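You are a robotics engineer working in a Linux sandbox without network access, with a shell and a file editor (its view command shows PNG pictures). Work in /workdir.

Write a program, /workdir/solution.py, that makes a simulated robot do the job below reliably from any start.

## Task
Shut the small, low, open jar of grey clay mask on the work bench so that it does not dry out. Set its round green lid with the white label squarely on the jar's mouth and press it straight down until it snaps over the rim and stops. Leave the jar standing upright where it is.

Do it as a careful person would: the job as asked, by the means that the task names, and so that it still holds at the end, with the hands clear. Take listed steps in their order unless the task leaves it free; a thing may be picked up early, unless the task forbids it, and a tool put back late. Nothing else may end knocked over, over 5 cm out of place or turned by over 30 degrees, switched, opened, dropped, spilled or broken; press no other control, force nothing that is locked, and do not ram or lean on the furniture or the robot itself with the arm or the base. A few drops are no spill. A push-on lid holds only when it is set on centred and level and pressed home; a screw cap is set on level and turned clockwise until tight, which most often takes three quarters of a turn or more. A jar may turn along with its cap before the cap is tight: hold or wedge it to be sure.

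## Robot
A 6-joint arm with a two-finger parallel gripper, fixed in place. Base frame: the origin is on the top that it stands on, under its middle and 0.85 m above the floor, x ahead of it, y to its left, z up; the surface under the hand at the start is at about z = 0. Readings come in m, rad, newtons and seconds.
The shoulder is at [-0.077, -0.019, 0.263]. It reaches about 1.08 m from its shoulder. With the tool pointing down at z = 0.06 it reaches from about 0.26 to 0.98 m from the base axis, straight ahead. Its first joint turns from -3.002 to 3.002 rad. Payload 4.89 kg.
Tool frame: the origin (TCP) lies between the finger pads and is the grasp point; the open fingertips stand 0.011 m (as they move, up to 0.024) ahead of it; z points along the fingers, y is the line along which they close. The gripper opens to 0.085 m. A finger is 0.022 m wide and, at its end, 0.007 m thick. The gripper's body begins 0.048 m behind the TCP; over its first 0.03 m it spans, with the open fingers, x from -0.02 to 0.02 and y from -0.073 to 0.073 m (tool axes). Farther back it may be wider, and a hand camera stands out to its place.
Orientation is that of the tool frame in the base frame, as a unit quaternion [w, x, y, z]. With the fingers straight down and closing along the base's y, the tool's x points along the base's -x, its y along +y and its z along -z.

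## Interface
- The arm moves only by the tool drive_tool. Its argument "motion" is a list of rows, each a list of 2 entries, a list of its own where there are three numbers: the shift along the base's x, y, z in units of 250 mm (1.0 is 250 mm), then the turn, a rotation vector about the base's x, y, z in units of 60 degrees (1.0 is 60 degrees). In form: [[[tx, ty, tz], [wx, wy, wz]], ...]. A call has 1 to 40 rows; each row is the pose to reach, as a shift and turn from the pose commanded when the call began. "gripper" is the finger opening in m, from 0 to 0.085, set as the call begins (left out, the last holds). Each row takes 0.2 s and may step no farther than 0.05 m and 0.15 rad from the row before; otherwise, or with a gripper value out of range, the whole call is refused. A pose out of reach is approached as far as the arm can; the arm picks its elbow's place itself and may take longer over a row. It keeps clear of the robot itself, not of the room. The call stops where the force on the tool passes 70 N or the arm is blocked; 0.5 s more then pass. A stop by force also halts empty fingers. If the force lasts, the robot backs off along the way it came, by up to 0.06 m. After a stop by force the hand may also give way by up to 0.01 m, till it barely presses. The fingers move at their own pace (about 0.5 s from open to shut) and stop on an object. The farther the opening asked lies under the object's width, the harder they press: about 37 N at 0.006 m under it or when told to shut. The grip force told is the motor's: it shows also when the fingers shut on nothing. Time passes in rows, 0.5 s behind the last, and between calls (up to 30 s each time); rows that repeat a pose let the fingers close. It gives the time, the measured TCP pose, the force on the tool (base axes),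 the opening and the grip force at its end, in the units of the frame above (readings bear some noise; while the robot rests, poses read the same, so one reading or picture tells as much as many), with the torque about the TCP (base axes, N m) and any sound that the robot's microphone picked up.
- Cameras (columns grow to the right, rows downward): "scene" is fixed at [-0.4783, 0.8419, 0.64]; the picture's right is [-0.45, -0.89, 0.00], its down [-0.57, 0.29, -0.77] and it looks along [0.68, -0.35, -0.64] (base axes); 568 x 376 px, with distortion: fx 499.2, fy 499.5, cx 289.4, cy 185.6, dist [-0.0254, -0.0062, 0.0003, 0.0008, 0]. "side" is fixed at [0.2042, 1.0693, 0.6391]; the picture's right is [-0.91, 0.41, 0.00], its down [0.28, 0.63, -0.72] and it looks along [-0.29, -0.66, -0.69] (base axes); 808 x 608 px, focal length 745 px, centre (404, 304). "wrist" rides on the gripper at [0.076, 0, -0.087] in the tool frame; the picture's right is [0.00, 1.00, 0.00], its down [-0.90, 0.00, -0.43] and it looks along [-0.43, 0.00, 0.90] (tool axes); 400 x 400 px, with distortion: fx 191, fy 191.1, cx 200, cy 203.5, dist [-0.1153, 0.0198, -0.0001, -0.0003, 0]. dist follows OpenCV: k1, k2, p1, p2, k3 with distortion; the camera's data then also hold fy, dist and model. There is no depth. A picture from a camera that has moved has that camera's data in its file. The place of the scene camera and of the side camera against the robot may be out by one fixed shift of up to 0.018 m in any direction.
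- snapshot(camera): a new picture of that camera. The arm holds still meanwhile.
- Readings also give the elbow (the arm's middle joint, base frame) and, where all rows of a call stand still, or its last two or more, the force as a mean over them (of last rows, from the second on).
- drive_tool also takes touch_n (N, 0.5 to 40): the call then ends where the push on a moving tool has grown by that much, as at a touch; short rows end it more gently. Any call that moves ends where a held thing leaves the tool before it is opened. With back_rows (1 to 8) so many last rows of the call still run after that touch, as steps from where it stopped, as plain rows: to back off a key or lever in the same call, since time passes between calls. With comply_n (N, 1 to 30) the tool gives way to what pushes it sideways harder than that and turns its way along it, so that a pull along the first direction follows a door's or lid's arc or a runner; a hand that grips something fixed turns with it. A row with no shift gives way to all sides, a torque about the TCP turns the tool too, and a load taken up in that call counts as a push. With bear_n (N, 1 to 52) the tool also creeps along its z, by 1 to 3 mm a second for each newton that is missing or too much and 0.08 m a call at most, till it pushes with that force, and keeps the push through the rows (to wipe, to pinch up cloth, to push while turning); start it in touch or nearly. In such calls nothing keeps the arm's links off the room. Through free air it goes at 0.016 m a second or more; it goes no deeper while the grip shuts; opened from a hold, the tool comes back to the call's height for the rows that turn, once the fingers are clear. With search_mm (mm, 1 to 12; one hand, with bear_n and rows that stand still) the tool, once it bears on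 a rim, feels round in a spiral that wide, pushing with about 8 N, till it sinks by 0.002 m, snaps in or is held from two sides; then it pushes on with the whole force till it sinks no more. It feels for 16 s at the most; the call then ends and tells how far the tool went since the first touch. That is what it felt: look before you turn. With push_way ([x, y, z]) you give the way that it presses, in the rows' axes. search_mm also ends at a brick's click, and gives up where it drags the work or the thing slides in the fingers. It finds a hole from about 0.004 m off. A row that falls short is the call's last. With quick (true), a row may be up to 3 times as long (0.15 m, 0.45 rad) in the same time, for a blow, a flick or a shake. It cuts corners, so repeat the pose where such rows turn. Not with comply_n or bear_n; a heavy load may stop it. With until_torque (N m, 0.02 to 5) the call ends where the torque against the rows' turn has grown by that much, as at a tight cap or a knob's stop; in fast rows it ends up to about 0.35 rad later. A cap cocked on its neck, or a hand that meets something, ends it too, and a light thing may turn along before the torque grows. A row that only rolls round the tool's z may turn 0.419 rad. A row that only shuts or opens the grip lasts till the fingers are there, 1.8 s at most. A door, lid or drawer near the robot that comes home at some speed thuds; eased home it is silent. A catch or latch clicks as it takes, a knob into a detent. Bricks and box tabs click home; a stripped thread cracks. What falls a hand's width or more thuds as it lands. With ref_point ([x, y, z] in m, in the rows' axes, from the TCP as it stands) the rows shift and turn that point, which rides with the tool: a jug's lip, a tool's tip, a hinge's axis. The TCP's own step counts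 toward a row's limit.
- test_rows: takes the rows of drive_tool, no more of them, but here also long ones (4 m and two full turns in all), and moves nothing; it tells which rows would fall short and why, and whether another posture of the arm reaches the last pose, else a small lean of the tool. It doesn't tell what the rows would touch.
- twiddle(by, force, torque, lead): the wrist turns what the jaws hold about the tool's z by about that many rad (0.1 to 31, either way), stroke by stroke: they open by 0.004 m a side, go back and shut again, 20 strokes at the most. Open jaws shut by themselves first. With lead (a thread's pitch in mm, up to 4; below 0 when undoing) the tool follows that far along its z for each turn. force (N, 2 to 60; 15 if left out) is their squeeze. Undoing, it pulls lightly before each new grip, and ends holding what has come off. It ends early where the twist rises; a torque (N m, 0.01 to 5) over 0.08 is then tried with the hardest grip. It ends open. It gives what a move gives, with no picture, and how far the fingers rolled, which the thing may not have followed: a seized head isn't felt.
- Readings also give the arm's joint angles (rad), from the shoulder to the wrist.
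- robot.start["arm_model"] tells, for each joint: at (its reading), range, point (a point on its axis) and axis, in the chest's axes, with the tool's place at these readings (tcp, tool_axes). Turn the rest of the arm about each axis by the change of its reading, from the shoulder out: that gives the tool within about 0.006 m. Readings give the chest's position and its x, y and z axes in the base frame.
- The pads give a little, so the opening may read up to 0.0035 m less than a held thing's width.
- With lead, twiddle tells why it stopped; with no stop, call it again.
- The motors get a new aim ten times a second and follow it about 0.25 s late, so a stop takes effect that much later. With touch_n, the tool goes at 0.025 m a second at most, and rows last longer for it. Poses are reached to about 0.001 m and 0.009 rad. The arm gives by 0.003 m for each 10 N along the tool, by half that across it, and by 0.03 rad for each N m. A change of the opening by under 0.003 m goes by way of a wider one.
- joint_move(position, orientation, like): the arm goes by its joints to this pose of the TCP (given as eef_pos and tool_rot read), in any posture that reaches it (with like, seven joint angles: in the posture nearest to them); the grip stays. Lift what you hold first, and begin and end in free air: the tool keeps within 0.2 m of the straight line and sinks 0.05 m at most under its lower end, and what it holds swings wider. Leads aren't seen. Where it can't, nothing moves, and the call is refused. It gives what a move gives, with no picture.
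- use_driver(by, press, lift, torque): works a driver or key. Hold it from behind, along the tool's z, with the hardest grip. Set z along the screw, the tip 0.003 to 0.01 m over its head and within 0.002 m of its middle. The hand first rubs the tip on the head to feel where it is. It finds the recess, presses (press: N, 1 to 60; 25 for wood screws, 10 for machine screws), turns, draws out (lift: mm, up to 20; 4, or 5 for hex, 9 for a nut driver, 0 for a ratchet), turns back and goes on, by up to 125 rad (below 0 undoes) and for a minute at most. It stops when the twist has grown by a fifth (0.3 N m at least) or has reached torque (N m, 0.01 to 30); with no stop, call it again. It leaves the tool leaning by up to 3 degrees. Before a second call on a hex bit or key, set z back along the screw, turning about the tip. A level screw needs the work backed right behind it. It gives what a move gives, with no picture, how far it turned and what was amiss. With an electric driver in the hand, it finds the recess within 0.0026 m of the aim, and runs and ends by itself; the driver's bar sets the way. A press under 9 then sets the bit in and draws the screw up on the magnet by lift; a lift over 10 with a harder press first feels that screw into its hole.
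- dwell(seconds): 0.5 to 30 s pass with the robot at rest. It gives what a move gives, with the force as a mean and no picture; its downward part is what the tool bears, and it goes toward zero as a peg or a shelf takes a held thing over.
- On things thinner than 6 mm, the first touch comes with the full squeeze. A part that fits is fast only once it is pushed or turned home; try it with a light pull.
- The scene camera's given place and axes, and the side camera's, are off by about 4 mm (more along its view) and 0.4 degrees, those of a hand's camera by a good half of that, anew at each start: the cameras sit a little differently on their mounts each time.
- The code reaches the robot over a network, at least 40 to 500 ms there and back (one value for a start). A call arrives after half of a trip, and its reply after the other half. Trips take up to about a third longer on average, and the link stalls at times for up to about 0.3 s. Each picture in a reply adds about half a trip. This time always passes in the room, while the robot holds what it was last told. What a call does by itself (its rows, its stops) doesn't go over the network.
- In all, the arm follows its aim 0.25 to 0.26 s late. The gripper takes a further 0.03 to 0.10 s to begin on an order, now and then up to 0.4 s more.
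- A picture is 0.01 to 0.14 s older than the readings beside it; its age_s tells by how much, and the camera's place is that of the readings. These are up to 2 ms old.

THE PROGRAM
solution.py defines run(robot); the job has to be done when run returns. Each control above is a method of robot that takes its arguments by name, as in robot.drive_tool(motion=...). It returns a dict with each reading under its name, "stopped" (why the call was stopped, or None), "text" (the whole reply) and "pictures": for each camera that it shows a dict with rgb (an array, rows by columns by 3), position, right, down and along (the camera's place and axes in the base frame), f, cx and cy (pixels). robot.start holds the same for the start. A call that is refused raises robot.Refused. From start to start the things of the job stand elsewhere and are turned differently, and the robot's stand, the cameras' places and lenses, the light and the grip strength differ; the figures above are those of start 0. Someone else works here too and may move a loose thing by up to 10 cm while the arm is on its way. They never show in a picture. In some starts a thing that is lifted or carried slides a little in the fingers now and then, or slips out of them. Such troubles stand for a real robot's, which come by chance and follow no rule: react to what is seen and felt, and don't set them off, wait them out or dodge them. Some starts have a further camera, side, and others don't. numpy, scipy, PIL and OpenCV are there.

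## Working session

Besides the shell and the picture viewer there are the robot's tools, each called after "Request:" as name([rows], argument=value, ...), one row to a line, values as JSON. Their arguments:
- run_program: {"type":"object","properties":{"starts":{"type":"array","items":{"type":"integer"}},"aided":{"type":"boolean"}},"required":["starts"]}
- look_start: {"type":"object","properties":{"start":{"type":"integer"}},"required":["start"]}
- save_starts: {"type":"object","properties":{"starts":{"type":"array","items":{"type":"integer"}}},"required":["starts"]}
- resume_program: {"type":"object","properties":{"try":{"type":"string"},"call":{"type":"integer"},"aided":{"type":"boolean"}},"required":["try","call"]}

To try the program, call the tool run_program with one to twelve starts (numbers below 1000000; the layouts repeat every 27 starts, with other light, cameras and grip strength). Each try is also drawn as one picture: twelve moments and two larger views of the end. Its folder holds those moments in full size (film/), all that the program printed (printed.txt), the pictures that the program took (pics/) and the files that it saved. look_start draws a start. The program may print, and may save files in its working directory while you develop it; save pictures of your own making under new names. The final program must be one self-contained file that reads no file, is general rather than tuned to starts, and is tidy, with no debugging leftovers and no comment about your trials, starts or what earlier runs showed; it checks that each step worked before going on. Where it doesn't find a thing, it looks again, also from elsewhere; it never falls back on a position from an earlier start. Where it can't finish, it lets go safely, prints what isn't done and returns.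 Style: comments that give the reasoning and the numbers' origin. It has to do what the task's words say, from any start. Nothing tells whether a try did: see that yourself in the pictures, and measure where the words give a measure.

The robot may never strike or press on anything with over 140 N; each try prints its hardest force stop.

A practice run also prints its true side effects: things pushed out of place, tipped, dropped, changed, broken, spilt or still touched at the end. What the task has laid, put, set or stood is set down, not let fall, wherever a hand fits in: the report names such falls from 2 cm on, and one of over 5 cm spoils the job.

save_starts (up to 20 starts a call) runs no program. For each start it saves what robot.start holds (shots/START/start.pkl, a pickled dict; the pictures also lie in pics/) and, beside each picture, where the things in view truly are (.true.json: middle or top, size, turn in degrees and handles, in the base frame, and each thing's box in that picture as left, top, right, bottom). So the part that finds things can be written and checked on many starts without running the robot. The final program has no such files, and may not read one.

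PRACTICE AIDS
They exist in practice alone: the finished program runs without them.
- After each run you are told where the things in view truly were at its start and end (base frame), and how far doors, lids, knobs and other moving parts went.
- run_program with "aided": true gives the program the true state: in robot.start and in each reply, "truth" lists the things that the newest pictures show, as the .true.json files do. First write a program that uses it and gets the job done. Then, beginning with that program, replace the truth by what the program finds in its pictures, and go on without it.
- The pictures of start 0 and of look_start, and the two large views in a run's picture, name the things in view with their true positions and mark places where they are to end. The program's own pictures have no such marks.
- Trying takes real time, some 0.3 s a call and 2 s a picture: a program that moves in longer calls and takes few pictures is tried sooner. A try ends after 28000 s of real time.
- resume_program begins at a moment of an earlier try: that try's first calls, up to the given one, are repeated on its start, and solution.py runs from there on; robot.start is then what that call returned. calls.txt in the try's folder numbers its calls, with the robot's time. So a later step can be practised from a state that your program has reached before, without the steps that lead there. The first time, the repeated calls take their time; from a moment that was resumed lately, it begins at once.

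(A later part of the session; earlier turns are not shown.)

View /workdir/runs/023_start5015/film.png

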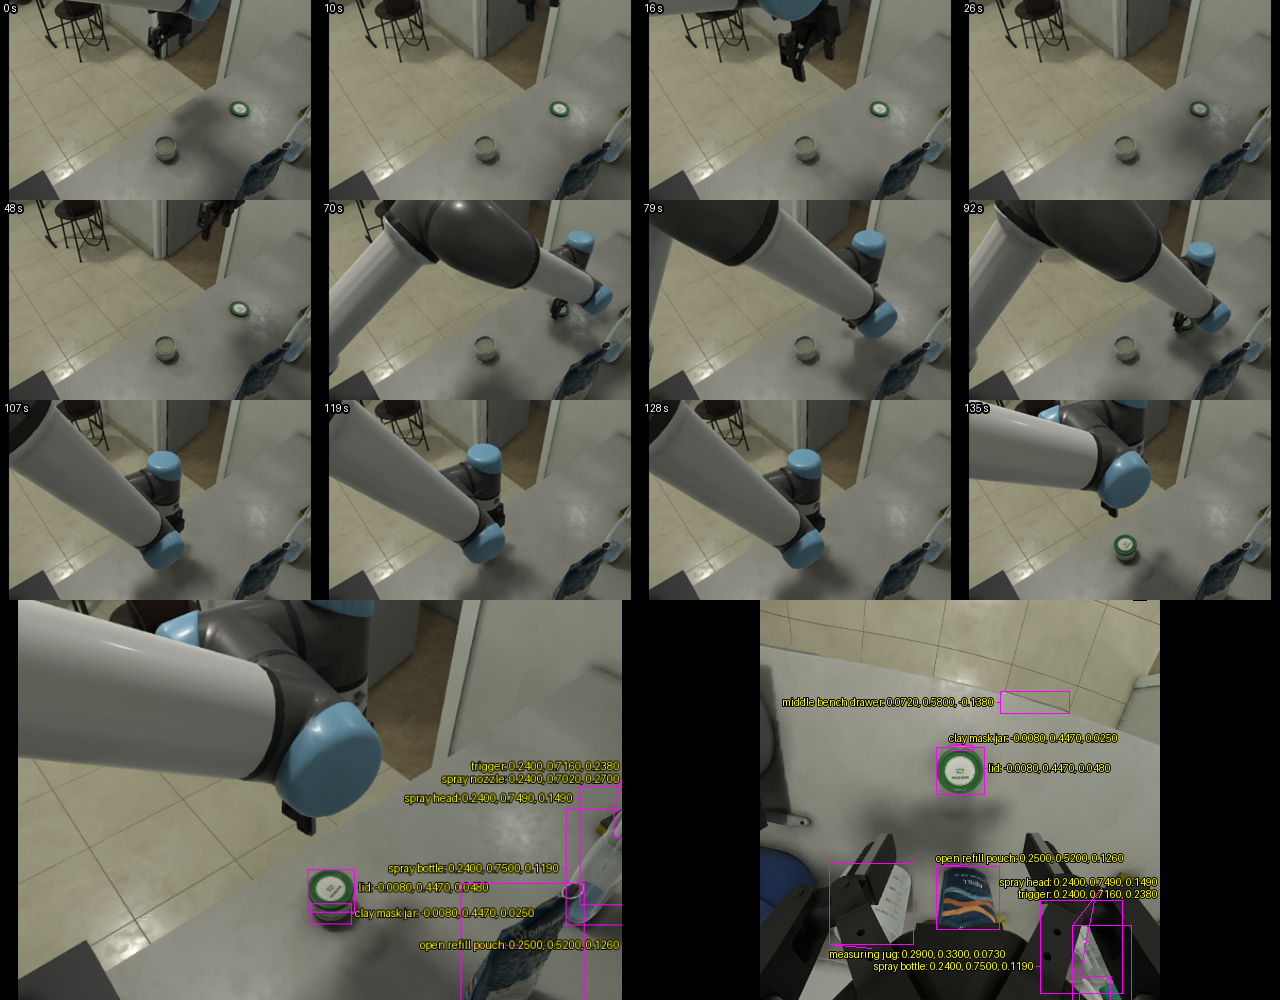

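Request:
run_program(starts=[5021,5022,5023,5024,5025,5026,5027,5028,5029,5030,5031,5032])

```text
start 5021: the program ran to its end; ended at 110 s after 68 calls; force stops 0; side effects: none; picture: runs/024_start5021/film.png
truly, at the start (base frame, m): clay mask jar middle [0.158, 0.588, 0.025], turned -121.0 degrees
truly, at the end (base frame, m): clay mask jar middle [0.157, 0.589, 0.025], turned -121.0 degrees; open refill pouch middle [0.25, 0.57, 0.126], turned 82.0 degrees; lid middle [0.157, 0.589, 0.048], turned -102.0 degrees; spray nozzle middle [0.24, 0.752, 0.27], turned to 90.0 degrees (shut 0.0, open 90.0); trigger middle [0.24, 0.767, 0.238], turned to -0.0 degrees (shut 0.0, open 19.0); spray head middle [0.24, 0.8, 0.149], turned -90.0 degrees; spray bottle middle [0.24, 0.8, 0.119], turned -90.0 degrees; vial cap middle [0.363, 0.7, 0.054], turned -90.0 degrees; measuring jug middle [0.29, 0.38, 0.073], turned -120.0 degrees; oil vial middle [0.363, 0.7, 0.029], turned -90.0 degrees; middle bench drawer middle [0.071, 0.63, -0.138], slid to 0.0 (shut 0.0, open 0.34); plastic tumbler middle [0.47, 0.52, 0.046], turned -90.0 degrees
truly, parts that move: spray nozzle turns from 0 (shut) to 90 (open) degrees: 90 at the start, 90 to 90 on the way, 90 at the end; trigger turns from 0 (shut) to 19 (open) degrees: -0 at the start, -0 to -0 on the way, -0 at the end; shower gel bottle flip lid turns from 0 (shut) to 150 (open) degrees: -0 at the start, -0 to -0 on the way, -0 at the end; junior shampoo bottle flip lid turns from 0 (shut) to 150 (open) degrees: -0 at the start, -0 to -0 on the way, -0 at the end; middle bench drawer slides from 0 (shut) to 340 (open) mm: 0 at the start, 0 to 0 on the way, 0 at the end
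The jar is shut.

start 5022: the program ran to its end; ended at 113 s after 71 calls; force stops 0; side effects: none; picture: runs/024_start5022/film.png
truly, at the start (base frame, m): clay mask jar middle [0.04, 0.659, 0.025], turned -40.0 degrees
truly, at the end (base frame, m): clay mask jar middle [0.039, 0.66, 0.025], turned -40.0 degrees; lid middle [0.039, 0.66, 0.048], turned -91.0 degrees; spray nozzle middle [0.24, 0.752, 0.27], turned to 90.0 degrees (shut 0.0, open 90.0); trigger middle [0.24, 0.766, 0.238], turned to -0.0 degrees (shut 0.0, open 19.0); spray head middle [0.24, 0.799, 0.149], turned -90.0 degrees; open refill pouch middle [0.25, 0.57, 0.126], turned 82.0 degrees; spray bottle middle [0.24, 0.8, 0.119], turned -90.0 degrees; middle bench drawer middle [0.072, 0.63, -0.138], slid to 0.0 (shut 0.0, open 0.34); measuring jug middle [0.29, 0.38, 0.073], turned -120.0 degrees; vial cap middle [0.42, 0.746, 0.054], turned -90.0 degrees; scouring sponge middle [0.21, 1.0, 0.015]; oil vial middle [0.42, 0.746, 0.029], turned -90.0 degrees
truly, parts that move: spray nozzle turns from 0 (shut) to 90 (open) degrees: 90 at the start, 90 to 90 on the way, 90 at the end; trigger turns from 0 (shut) to 19 (open) degrees: -0 at the start, -0 to -0 on the way, -0 at the end; shower gel bottle flip lid turns from 0 (shut) to 150 (open) degrees: -0 at the start, -0 to -0 on the way, -0 at the end; junior shampoo bottle flip lid turns from 0 (shut) to 150 (open) degrees: -0 at the start, -0 to -0 on the way, -0 at the end; middle bench drawer slides from 0 (shut) to 340 (open) mm: 0 at the start, 0 to 0 on the way, 0 at the end; left bench drawer slides from 0 (shut) to 340 (open) mm: 0 at the start, 0 to 0 on the way, 0 at the end
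The jar is shut.

start 5023: the program ran to its end; ended at 116 s after 75 calls; force stops 0; side effects: none; picture: runs/024_start5023/film.png
truly, at the start (base frame, m): clay mask jar middle [0.339, 0.807, 0.025], turned -21.0 degrees; washing up bowl middle [0.4, 0.1, 0.075], turned -90.0 degrees; bottle brush middle [0.175, 0.1, 0.032], turned -88.0 degrees; measuring jug middle [0.29, 0.43, 0.073], turned -120.0 degrees; toilet roll middle [0.52, 0.23, 0.541], turned -98.0 degrees; open refill pouch middle [0.25, 0.62, 0.126], turned 82.0 degrees; plastic tumbler middle [0.47, 0.57, 0.046], turned -90.0 degrees
truly, at the end (base frame, m): clay mask jar middle [0.34, 0.808, 0.025], turned -21.0 degrees; lid middle [0.34, 0.808, 0.048], turned -87.0 degrees; spray bottle middle [0.24, 0.85, 0.119], turned -90.0 degrees; trigger middle [0.24, 0.816, 0.238], turned to -0.0 degrees (shut 0.0, open 19.0); spray head middle [0.24, 0.849, 0.149], turned -90.0 degrees; spray nozzle middle [0.24, 0.802, 0.27], turned to 90.0 degrees (shut 0.0, open 90.0); vial cap middle [0.519, 0.75, 0.054], turned -90.0 degrees; open refill pouch middle [0.25, 0.62, 0.126], turned 82.0 degrees; funnel middle [0.4, 0.97, 0.063], turned -90.0 degrees; oil vial middle [0.519, 0.75, 0.029], turned -90.0 degrees; plastic tumbler middle [0.47, 0.57, 0.046], turned -90.0 degrees; scouring sponge middle [0.21, 1.05, 0.015]; soap dish middle [0.53, 1.07, 0.012], turned -90.0 degrees; measuring jug middle [0.29, 0.43, 0.073], turned -120.0 degrees; middle bench drawer middle [0.072, 0.68, -0.138], slid to 0.0 (shut 0.0, open 0.34); bar of soap middle [0.36, 1.21, 0.015], turned -75.0 degrees
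truly, parts that move: spray nozzle turns from 0 (shut) to 90 (open) degrees: 90 at the start, 90 to 90 on the way, 90 at the end; trigger turns from 0 (shut) to 19 (open) degrees: -0 at the start, -0 to -0 on the way, -0 at the end; shower gel bottle flip lid turns from 0 (shut) to 150 (open) degrees: -0 at the start, -0 to -0 on the way, -0 at the end; middle bench drawer slides from 0 (shut) to 340 (open) mm: 0 at the start, 0 to 0 on the way, 0 at the end; left bench drawer slides from 0 (shut) to 340 (open) mm: 0 at the start, 0 to 0 on the way, 0 at the end; soap dispenser pump slides from 0 (shut) to 13 (open) mm: -0 at the start, -0 to -0 on the way, -0 at the end
The jar is shut.

start 5024: the program ran to its end; ended at 115 s after 72 calls; force stops 0; side effects: none; picture: runs/024_start5024/film.png
truly, at the start (base frame, m): clay mask jar middle [0.142, 0.624, 0.025], turned 42.0 degrees; open refill pouch middle [0.25, 0.52, 0.126], turned 82.0 degrees; spray nozzle middle [0.24, 0.702, 0.27], turned to 90.0 degrees (shut 0.0, open 90.0); trigger middle [0.24, 0.716, 0.238], turned to -0.0 degrees (shut 0.0, open 19.0); measuring jug middle [0.29, 0.33, 0.073], turned -120.0 degrees; spray head middle [0.24, 0.749, 0.149], turned -90.0 degrees; lid middle [0.02, 0.77, 0.005], turned -90.0 degrees; middle bench drawer middle [0.072, 0.58, -0.138], slid to 0.0 (shut 0.0, open 0.34); spray bottle middle [0.24, 0.75, 0.119], turned -90.0 degrees; vial cap middle [0.331, 0.65, 0.054], turned -90.0 degrees; oil vial middle [0.331, 0.65, 0.029], turned -90.0 degrees
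truly, at the end (base frame, m): clay mask jar middle [0.142, 0.626, 0.025], turned 42.0 degrees; spray nozzle middle [0.24, 0.702, 0.27], turned to 90.0 degrees (shut 0.0, open 90.0); trigger middle [0.24, 0.716, 0.238], turned to -0.0 degrees (shut 0.0, open 19.0); spray head middle [0.24, 0.749, 0.149], turned -90.0 degrees; lid middle [0.142, 0.626, 0.048], turned -100.0 degrees; spray bottle middle [0.24, 0.75, 0.119], turned -90.0 degrees; open refill pouch middle [0.25, 0.52, 0.126], turned 82.0 degrees; vial cap middle [0.331, 0.65, 0.054], turned -90.0 degrees; oil vial middle [0.331, 0.65, 0.029], turned -90.0 degrees; scouring sponge middle [0.21, 0.95, 0.015]; funnel middle [0.4, 0.87, 0.063], turned -90.0 degrees; measuring jug middle [0.29, 0.33, 0.073], turned -120.0 degrees; plastic tumbler middle [0.47, 0.47, 0.046], turned -90.0 degrees
truly, parts that move: spray nozzle turns from 0 (shut) to 90 (open) degrees: 90 at the start, 90 to 90 on the way, 90 at the end; trigger turns from 0 (shut) to 19 (open) degrees: -0 at the start, -0 to -0 on the way, -0 at the end; middle bench drawer slides from 0 (shut) to 340 (open) mm: 0 at the start, 0 to 0 on the way, 0 at the end; shower gel bottle flip lid turns from 0 (shut) to 150 (open) degrees: -0 at the start, -0 to -0 on the way, -0 at the end; junior shampoo bottle flip lid turns from 0 (shut) to 150 (open) degrees: -0 at the start, -0 to -0 on the way, -0 at the end
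The jar is shut.

start 5025: the program ran to its end; ended at 160 s after 84 calls; force stops 0; side effects: none; picture: runs/024_start5025/film.png
truly, at the start (base frame, m): clay mask jar middle [0.109, 0.501, 0.025], turned 65.0 degrees; spray nozzle middle [0.24, 0.752, 0.27], turned to 90.0 degrees (shut 0.0, open 90.0); trigger middle [0.24, 0.766, 0.238], turned to -0.0 degrees (shut 0.0, open 19.0); open refill pouch middle [0.25, 0.57, 0.126], turned 82.0 degrees; spray head middle [0.24, 0.799, 0.149], turned -90.0 degrees; spray bottle middle [0.24, 0.8, 0.119], turned -90.0 degrees; measuring jug middle [0.29, 0.38, 0.073], turned -120.0 degrees; lid middle [0.02, 0.82, 0.005], turned -90.0 degrees; vial cap middle [0.42, 0.662, 0.054], turned -90.0 degrees; oil vial middle [0.42, 0.662, 0.029], turned -90.0 degrees; middle bench drawer middle [0.072, 0.63, -0.138], slid to 0.0 (shut 0.0, open 0.34); plastic tumbler middle [0.47, 0.52, 0.046], turned -90.0 degrees
truly, at the end (base frame, m): clay mask jar middle [0.109, 0.502, 0.025], turned 65.0 degrees; lid middle [0.109, 0.502, 0.048], turned -81.0 degrees; open refill pouch middle [0.25, 0.57, 0.126], turned 82.0 degrees; measuring jug middle [0.29, 0.38, 0.073], turned -120.0 degrees; spray nozzle middle [0.24, 0.752, 0.27], turned to 90.0 degrees (shut 0.0, open 90.0); trigger middle [0.24, 0.766, 0.238], turned to -0.0 degrees (shut 0.0, open 19.0); spray head middle [0.24, 0.799, 0.149], turned -90.0 degrees; spray bottle middle [0.24, 0.8, 0.119], turned -90.0 degrees; vial cap middle [0.42, 0.662, 0.054], turned -90.0 degrees; middle bench drawer middle [0.072, 0.63, -0.138], slid to 0.0 (shut 0.0, open 0.34); plastic tumbler middle [0.47, 0.52, 0.046], turned -90.0 degrees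; oil vial middle [0.42, 0.662, 0.029], turned -90.0 degrees
truly, parts that move: spray nozzle turns from 0 (shut) to 90 (open) degrees: 90 at the start, 90 to 90 on the way, 90 at the end; trigger turns from 0 (shut) to 19 (open) degrees: -0 at the start, -0 to -0 on the way, -0 at the end; middle bench drawer slides from 0 (shut) to 340 (open) mm: 0 at the start, 0 to 0 on the way, 0 at the end; shower gel bottle flip lid turns from 0 (shut) to 150 (open) degrees: -0 at the start, -0 to -0 on the way, -0 at the end; junior shampoo bottle flip lid turns from 0 (shut) to 150 (open) degrees: -0 at the start, -0 to -0 on the way, -0 at the end; right bench drawer slides from 0 (shut) to 340 (open) mm: 0 at the start, 0 to 0 on the way, 0 at the end
The jar is shut.

start 5026: the program ran to its end; ended at 105 s after 69 calls; force stops 0; side effects: none; picture: runs/024_start5026/film.png
truly, at the start (base frame, m): clay mask jar middle [-0.009, 0.555, 0.025], turned -155.0 degrees; open refill pouch middle [0.25, 0.62, 0.126], turned 82.0 degrees
truly, at the end (base frame, m): clay mask jar middle [-0.01, 0.555, 0.025], turned -155.0 degrees; lid middle [-0.01, 0.555, 0.048], turned -86.0 degrees; open refill pouch middle [0.25, 0.62, 0.126], turned 82.0 degrees; spray nozzle middle [0.24, 0.802, 0.27], turned to 90.0 degrees (shut 0.0, open 90.0); trigger middle [0.24, 0.816, 0.238], turned to -0.0 degrees (shut 0.0, open 19.0); measuring jug middle [0.29, 0.43, 0.073], turned -120.0 degrees; spray head middle [0.24, 0.849, 0.149], turned -90.0 degrees; middle bench drawer middle [0.072, 0.68, -0.138], slid to 0.0 (shut 0.0, open 0.34); spray bottle middle [0.24, 0.85, 0.119], turned -90.0 degrees
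truly, parts that move: spray nozzle turns from 0 (shut) to 90 (open) degrees: 90 at the start, 90 to 90 on the way, 90 at the end; trigger turns from 0 (shut) to 19 (open) degrees: -0 at the start, -0 to -0 on the way, -0 at the end; middle bench drawer slides from 0 (shut) to 340 (open) mm: 0 at the start, 0 to 0 on the way, 0 at the end; left bench drawer slides from 0 (shut) to 340 (open) mm: 0 at the start, 0 to 0 on the way, 0 at the end
The jar is shut.

start 5027: the program ran to its end; ended at 117 s after 73 calls; force stops 0; side effects: none; picture: runs/024_start5027/film.png
truly, at the start (base frame, m): clay mask jar middle [0.048, 0.501, 0.025], turned -177.0 degrees; spray nozzle middle [0.24, 0.752, 0.27], turned to 90.0 degrees (shut 0.0, open 90.0); open refill pouch middle [0.25, 0.57, 0.126], turned 82.0 degrees; trigger middle [0.24, 0.766, 0.238], turned to -0.0 degrees (shut 0.0, open 19.0); spray head middle [0.24, 0.799, 0.149], turned -90.0 degrees; spray bottle middle [0.24, 0.8, 0.119], turned -90.0 degrees; measuring jug middle [0.29, 0.38, 0.073], turned -120.0 degrees; vial cap middle [0.369, 0.7, 0.054], turned -90.0 degrees; lid middle [0.02, 0.82, 0.005], turned -90.0 degrees; oil vial middle [0.369, 0.7, 0.029], turned -90.0 degrees; middle bench drawer middle [0.072, 0.63, -0.138], slid to 0.0 (shut 0.0, open 0.34)
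truly, at the end (base frame, m): clay mask jar middle [0.047, 0.502, 0.025], turned -177.0 degrees; lid middle [0.047, 0.502, 0.048], turned -92.0 degrees; open refill pouch middle [0.25, 0.57, 0.126], turned 82.0 degrees; spray nozzle middle [0.24, 0.752, 0.27], turned to 90.0 degrees (shut 0.0, open 90.0); measuring jug middle [0.29, 0.38, 0.073], turned -120.0 degrees; trigger middle [0.24, 0.766, 0.238], turned to -0.0 degrees (shut 0.0, open 19.0); spray head middle [0.24, 0.799, 0.149], turned -90.0 degrees; spray bottle middle [0.24, 0.8, 0.119], turned -90.0 degrees; middle bench drawer middle [0.072, 0.63, -0.138], slid to 0.0 (shut 0.0, open 0.34); vial cap middle [0.369, 0.7, 0.054], turned -90.0 degrees; oil vial middle [0.369, 0.7, 0.029], turned -90.0 degrees
truly, parts that move: spray nozzle turns from 0 (shut) to 90 (open) degrees: 90 at the start, 90 to 90 on the way, 90 at the end; trigger turns from 0 (shut) to 19 (open) degrees: -0 at the start, -0 to -0 on the way, -0 at the end; middle bench drawer slides from 0 (shut) to 340 (open) mm: 0 at the start, 0 to 0 on the way, 0 at the end; shower gel bottle flip lid turns from 0 (shut) to 150 (open) degrees: -0 at the start, -0 to -0 on the way, -0 at the end; junior shampoo bottle flip lid turns from 0 (shut) to 150 (open) degrees: -0 at the start, -0 to -0 on the way, -0 at the end; right bench drawer slides from 0 (shut) to 340 (open) mm: 0 at the start, 0 to 0 on the way, 0 at the end
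The jar is shut.

start 5028: the program ran to its end; ended at 134 s after 70 calls; force stops 0; side effects: none; picture: runs/024_start5028/film.png
truly, at the start (base frame, m): clay mask jar middle [0.118, 0.579, 0.025], turned 123.0 degrees
truly, at the end (base frame, m): clay mask jar middle [0.119, 0.58, 0.025], turned 123.0 degrees; lid middle [0.119, 0.58, 0.048], turned -95.0 degrees; open refill pouch middle [0.25, 0.57, 0.126], turned 82.0 degrees; spray nozzle middle [0.24, 0.752, 0.27], turned to 90.0 degrees (shut 0.0, open 90.0); trigger middle [0.24, 0.767, 0.238], turned to -0.0 degrees (shut 0.0, open 19.0); spray head middle [0.24, 0.8, 0.149], turned -90.0 degrees; spray bottle middle [0.24, 0.8, 0.119], turned -90.0 degrees; measuring jug middle [0.29, 0.38, 0.073], turned -120.0 degrees; middle bench drawer middle [0.071, 0.63, -0.138], slid to 0.0 (shut 0.0, open 0.34)
truly, parts that move: spray nozzle turns from 0 (shut) to 90 (open) degrees: 90 at the start, 90 to 90 on the way, 90 at the end; trigger turns from 0 (shut) to 19 (open) degrees: -0 at the start, -0 to -0 on the way, -0 at the end; shower gel bottle flip lid turns from 0 (shut) to 150 (open) degrees: -0 at the start, -0 to -0 on the way, -0 at the end; junior shampoo bottle flip lid turns from 0 (shut) to 150 (open) degrees: -0 at the start, -0 to -0 on the way, -0 at the end; middle bench drawer slides from 0 (shut) to 340 (open) mm: 0 at the start, 0 to 0 on the way, 0 at the end
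The jar is shut.

start 5029: the program ran to its end; ended at 107 s after 68 calls; force stops 0; side effects: none; picture: runs/024_start5029/film.png
truly, at the start (base frame, m): clay mask jar middle [0.752, 0.051, 0.025], turned -52.0 degrees; spray head middle [0.6, -0.24, 0.149], turned -180.0 degrees; trigger middle [0.567, -0.24, 0.238], turned to -0.0 degrees (shut 0.0, open 19.0); lid middle [0.62, -0.02, 0.005], turned -180.0 degrees; spray nozzle middle [0.552, -0.24, 0.27], turned to 90.0 degrees (shut 0.0, open 90.0); spray bottle middle [0.6, -0.24, 0.119], turned -180.0 degrees; scouring sponge middle [0.8, -0.21, 0.015]; open refill pouch middle [0.37, -0.25, 0.126], turned -8.0 degrees; middle bench drawer middle [0.43, -0.071, -0.138], slid to 0.0 (shut 0.0, open 0.34)
truly, at the end (base frame, m): clay mask jar middle [0.754, 0.052, 0.025], turned -52.0 degrees; lid middle [0.754, 0.052, 0.048], turned 143.0 degrees; spray head middle [0.6, -0.24, 0.149], turned -180.0 degrees; scouring sponge middle [0.8, -0.21, 0.015]; trigger middle [0.567, -0.24, 0.238], turned to -0.0 degrees (shut 0.0, open 19.0); spray nozzle middle [0.552, -0.24, 0.27], turned to 90.0 degrees (shut 0.0, open 90.0); spray bottle middle [0.6, -0.24, 0.119], turned -180.0 degrees; left bench drawer middle [0.957, -0.071, -0.138], slid to 0.0 (shut 0.0, open 0.34)
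truly, parts that move: trigger turns from 0 (shut) to 19 (open) degrees: -0 at the start, -0 to -0 on the way, -0 at the end; spray nozzle turns from 0 (shut) to 90 (open) degrees: 90 at the start, 90 to 90 on the way, 90 at the end; middle bench drawer slides from 0 (shut) to 340 (open) mm: 0 at the start, 0 to 0 on the way, 0 at the end; left bench drawer slides from 0 (shut) to 340 (open) mm: 0 at the start, 0 to 0 on the way, 0 at the end
The jar is shut.

start 5030: the program ran to its end; ended at 136 s after 85 calls; force stops 0; side effects: none; picture: runs/024_start5030/film.png
truly, at the start (base frame, m): clay mask jar middle [0.128, 0.467, 0.025], turned 40.0 degrees
truly, at the end (base frame, m): clay mask jar middle [0.128, 0.467, 0.025], turned 40.0 degrees; lid middle [0.128, 0.467, 0.048], turned -104.0 degrees; open refill pouch middle [0.25, 0.57, 0.126], turned 82.0 degrees; measuring jug middle [0.29, 0.38, 0.073], turned -120.0 degrees; spray nozzle middle [0.24, 0.752, 0.27], turned to 90.0 degrees (shut 0.0, open 90.0); trigger middle [0.24, 0.767, 0.238], turned to -0.0 degrees (shut 0.0, open 19.0); spray head middle [0.24, 0.8, 0.149], turned -90.0 degrees; spray bottle middle [0.24, 0.8, 0.119], turned -90.0 degrees; plastic tumbler middle [0.47, 0.52, 0.046], turned -90.0 degrees; middle bench drawer middle [0.071, 0.63, -0.138], slid to 0.0 (shut 0.0, open 0.34)
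truly, parts that move: spray nozzle turns from 0 (shut) to 90 (open) degrees: 90 at the start, 90 to 90 on the way, 90 at the end; trigger turns from 0 (shut) to 19 (open) degrees: -0 at the start, -0 to -0 on the way, -0 at the end; shower gel bottle flip lid turns from 0 (shut) to 150 (open) degrees: -0 at the start, -0 to -0 on the way, -0 at the end; junior shampoo bottle flip lid turns from 0 (shut) to 150 (open) degrees: -0 at the start, -0 to -0 on the way, -0 at the end; middle bench drawer slides from 0 (shut) to 340 (open) mm: 0 at the start, 0 to 0 on the way, 0 at the end; right bench drawer slides from 0 (shut) to 340 (open) mm: 0 at the start, 0 to 0 on the way, 0 at the end
Trouble: the lid has slipped out of the fingers.
The jar is shut.

start 5031: the program ran to its end; ended at 125 s after 75 calls; force stops 0; side effects: none; picture: runs/024_start5031/film.png
truly, at the start (base frame, m): clay mask jar middle [0.371, 0.641, 0.025], turned -134.0 degrees; open refill pouch middle [0.25, 0.52, 0.126], turned 82.0 degrees; measuring jug middle [0.29, 0.33, 0.073], turned -120.0 degrees; spray nozzle middle [0.24, 0.702, 0.27], turned to 90.0 degrees (shut 0.0, open 90.0); plastic tumbler middle [0.47, 0.47, 0.046], turned -90.0 degrees; trigger middle [0.24, 0.716, 0.238], turned to -0.0 degrees (shut 0.0, open 19.0); spray head middle [0.24, 0.749, 0.149], turned -90.0 degrees; vial cap middle [0.555, 0.65, 0.054], turned -90.0 degrees; spray bottle middle [0.24, 0.75, 0.119], turned -90.0 degrees; oil vial middle [0.555, 0.65, 0.029], turned -90.0 degrees
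truly, at the end (base frame, m): clay mask jar middle [0.372, 0.642, 0.025], turned -134.0 degrees; lid middle [0.372, 0.642, 0.048], turned -84.0 degrees; spray bottle middle [0.24, 0.75, 0.119], turned -90.0 degrees; open refill pouch middle [0.25, 0.52, 0.126], turned 82.0 degrees; vial cap middle [0.555, 0.65, 0.054], turned -90.0 degrees; oil vial middle [0.555, 0.65, 0.029], turned -90.0 degrees; plastic tumbler middle [0.47, 0.47, 0.046], turned -90.0 degrees; trigger middle [0.24, 0.716, 0.238], turned to -0.0 degrees (shut 0.0, open 19.0); spray nozzle middle [0.24, 0.702, 0.27], turned to 90.0 degrees (shut 0.0, open 90.0); spray head middle [0.24, 0.749, 0.149], turned -90.0 degrees; funnel middle [0.4, 0.87, 0.063], turned -90.0 degrees; measuring jug middle [0.29, 0.33, 0.073], turned -120.0 degrees; scouring sponge middle [0.21, 0.95, 0.015]; soap dish middle [0.53, 0.97, 0.012], turned -90.0 degrees
truly, parts that move: spray nozzle turns from 0 (shut) to 90 (open) degrees: 90 at the start, 90 to 90 on the way, 90 at the end; trigger turns from 0 (shut) to 19 (open) degrees: -0 at the start, -0 to -0 on the way, -0 at the end; shower gel bottle flip lid turns from 0 (shut) to 150 (open) degrees: -0 at the start, -0 to -0 on the way, -0 at the end; junior shampoo bottle flip lid turns from 0 (shut) to 150 (open) degrees: -0 at the start, -0 to -0 on the way, -0 at the end
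The jar is shut.

start 5032: the program ran to its end; ended at 186 s after 93 calls; force stops 0; side effects: none; picture: runs/024_start5032/film.png
truly, at the start (base frame, m): clay mask jar middle [0.379, 0.522, 0.025], turned 78.0 degrees; measuring jug middle [0.29, 0.33, 0.073], turned -120.0 degrees; washing up bowl middle [0.4, 0.0, 0.075], turned -90.0 degrees; plastic tumbler middle [0.47, 0.47, 0.046], turned -90.0 degrees; open refill pouch middle [0.25, 0.52, 0.126], turned 82.0 degrees; bottle brush middle [0.175, 0.0, 0.032], turned -88.0 degrees
truly, at the end (base frame, m): clay mask jar middle [0.38, 0.522, 0.025], turned 78.0 degrees; lid middle [0.38, 0.522, 0.048], turned -86.0 degrees; open refill pouch middle [0.25, 0.52, 0.126], turned 82.0 degrees; plastic tumbler middle [0.47, 0.47, 0.046], turned -90.0 degrees; measuring jug middle [0.29, 0.33, 0.073], turned -120.0 degrees; vial cap middle [0.557, 0.65, 0.054], turned -90.0 degrees; trigger middle [0.24, 0.717, 0.238], turned to -0.0 degrees (shut 0.0, open 19.0); spray nozzle middle [0.24, 0.702, 0.27], turned to 90.0 degrees (shut 0.0, open 90.0); oil vial middle [0.557, 0.65, 0.029], turned -90.0 degrees; spray bottle middle [0.24, 0.75, 0.119], turned -90.0 degrees; spray head middle [0.24, 0.75, 0.149], turned -90.0 degrees; funnel middle [0.4, 0.87, 0.063], turned -90.0 degrees; middle bench drawer middle [0.071, 0.58, -0.138], slid to 0.0 (shut 0.0, open 0.34)
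truly, parts that move: spray nozzle turns from 0 (shut) to 90 (open) degrees: 90 at the start, 90 to 90 on the way, 90 at the end; trigger turns from 0 (shut) to 19 (open) degrees: -0 at the start, -0 to -0 on the way, -0 at the end; shower gel bottle flip lid turns from 0 (shut) to 150 (open) degrees: -0 at the start, -0 to -0 on the way, -0 at the end; junior shampoo bottle flip lid turns from 0 (shut) to 150 (open) degrees: -0 at the start, -0 to -0 on the way, -0 at the end; middle bench drawer slides from 0 (shut) to 340 (open) mm: 0 at the start, 0 to 0 on the way, 0 at the end
The jar is shut.
```

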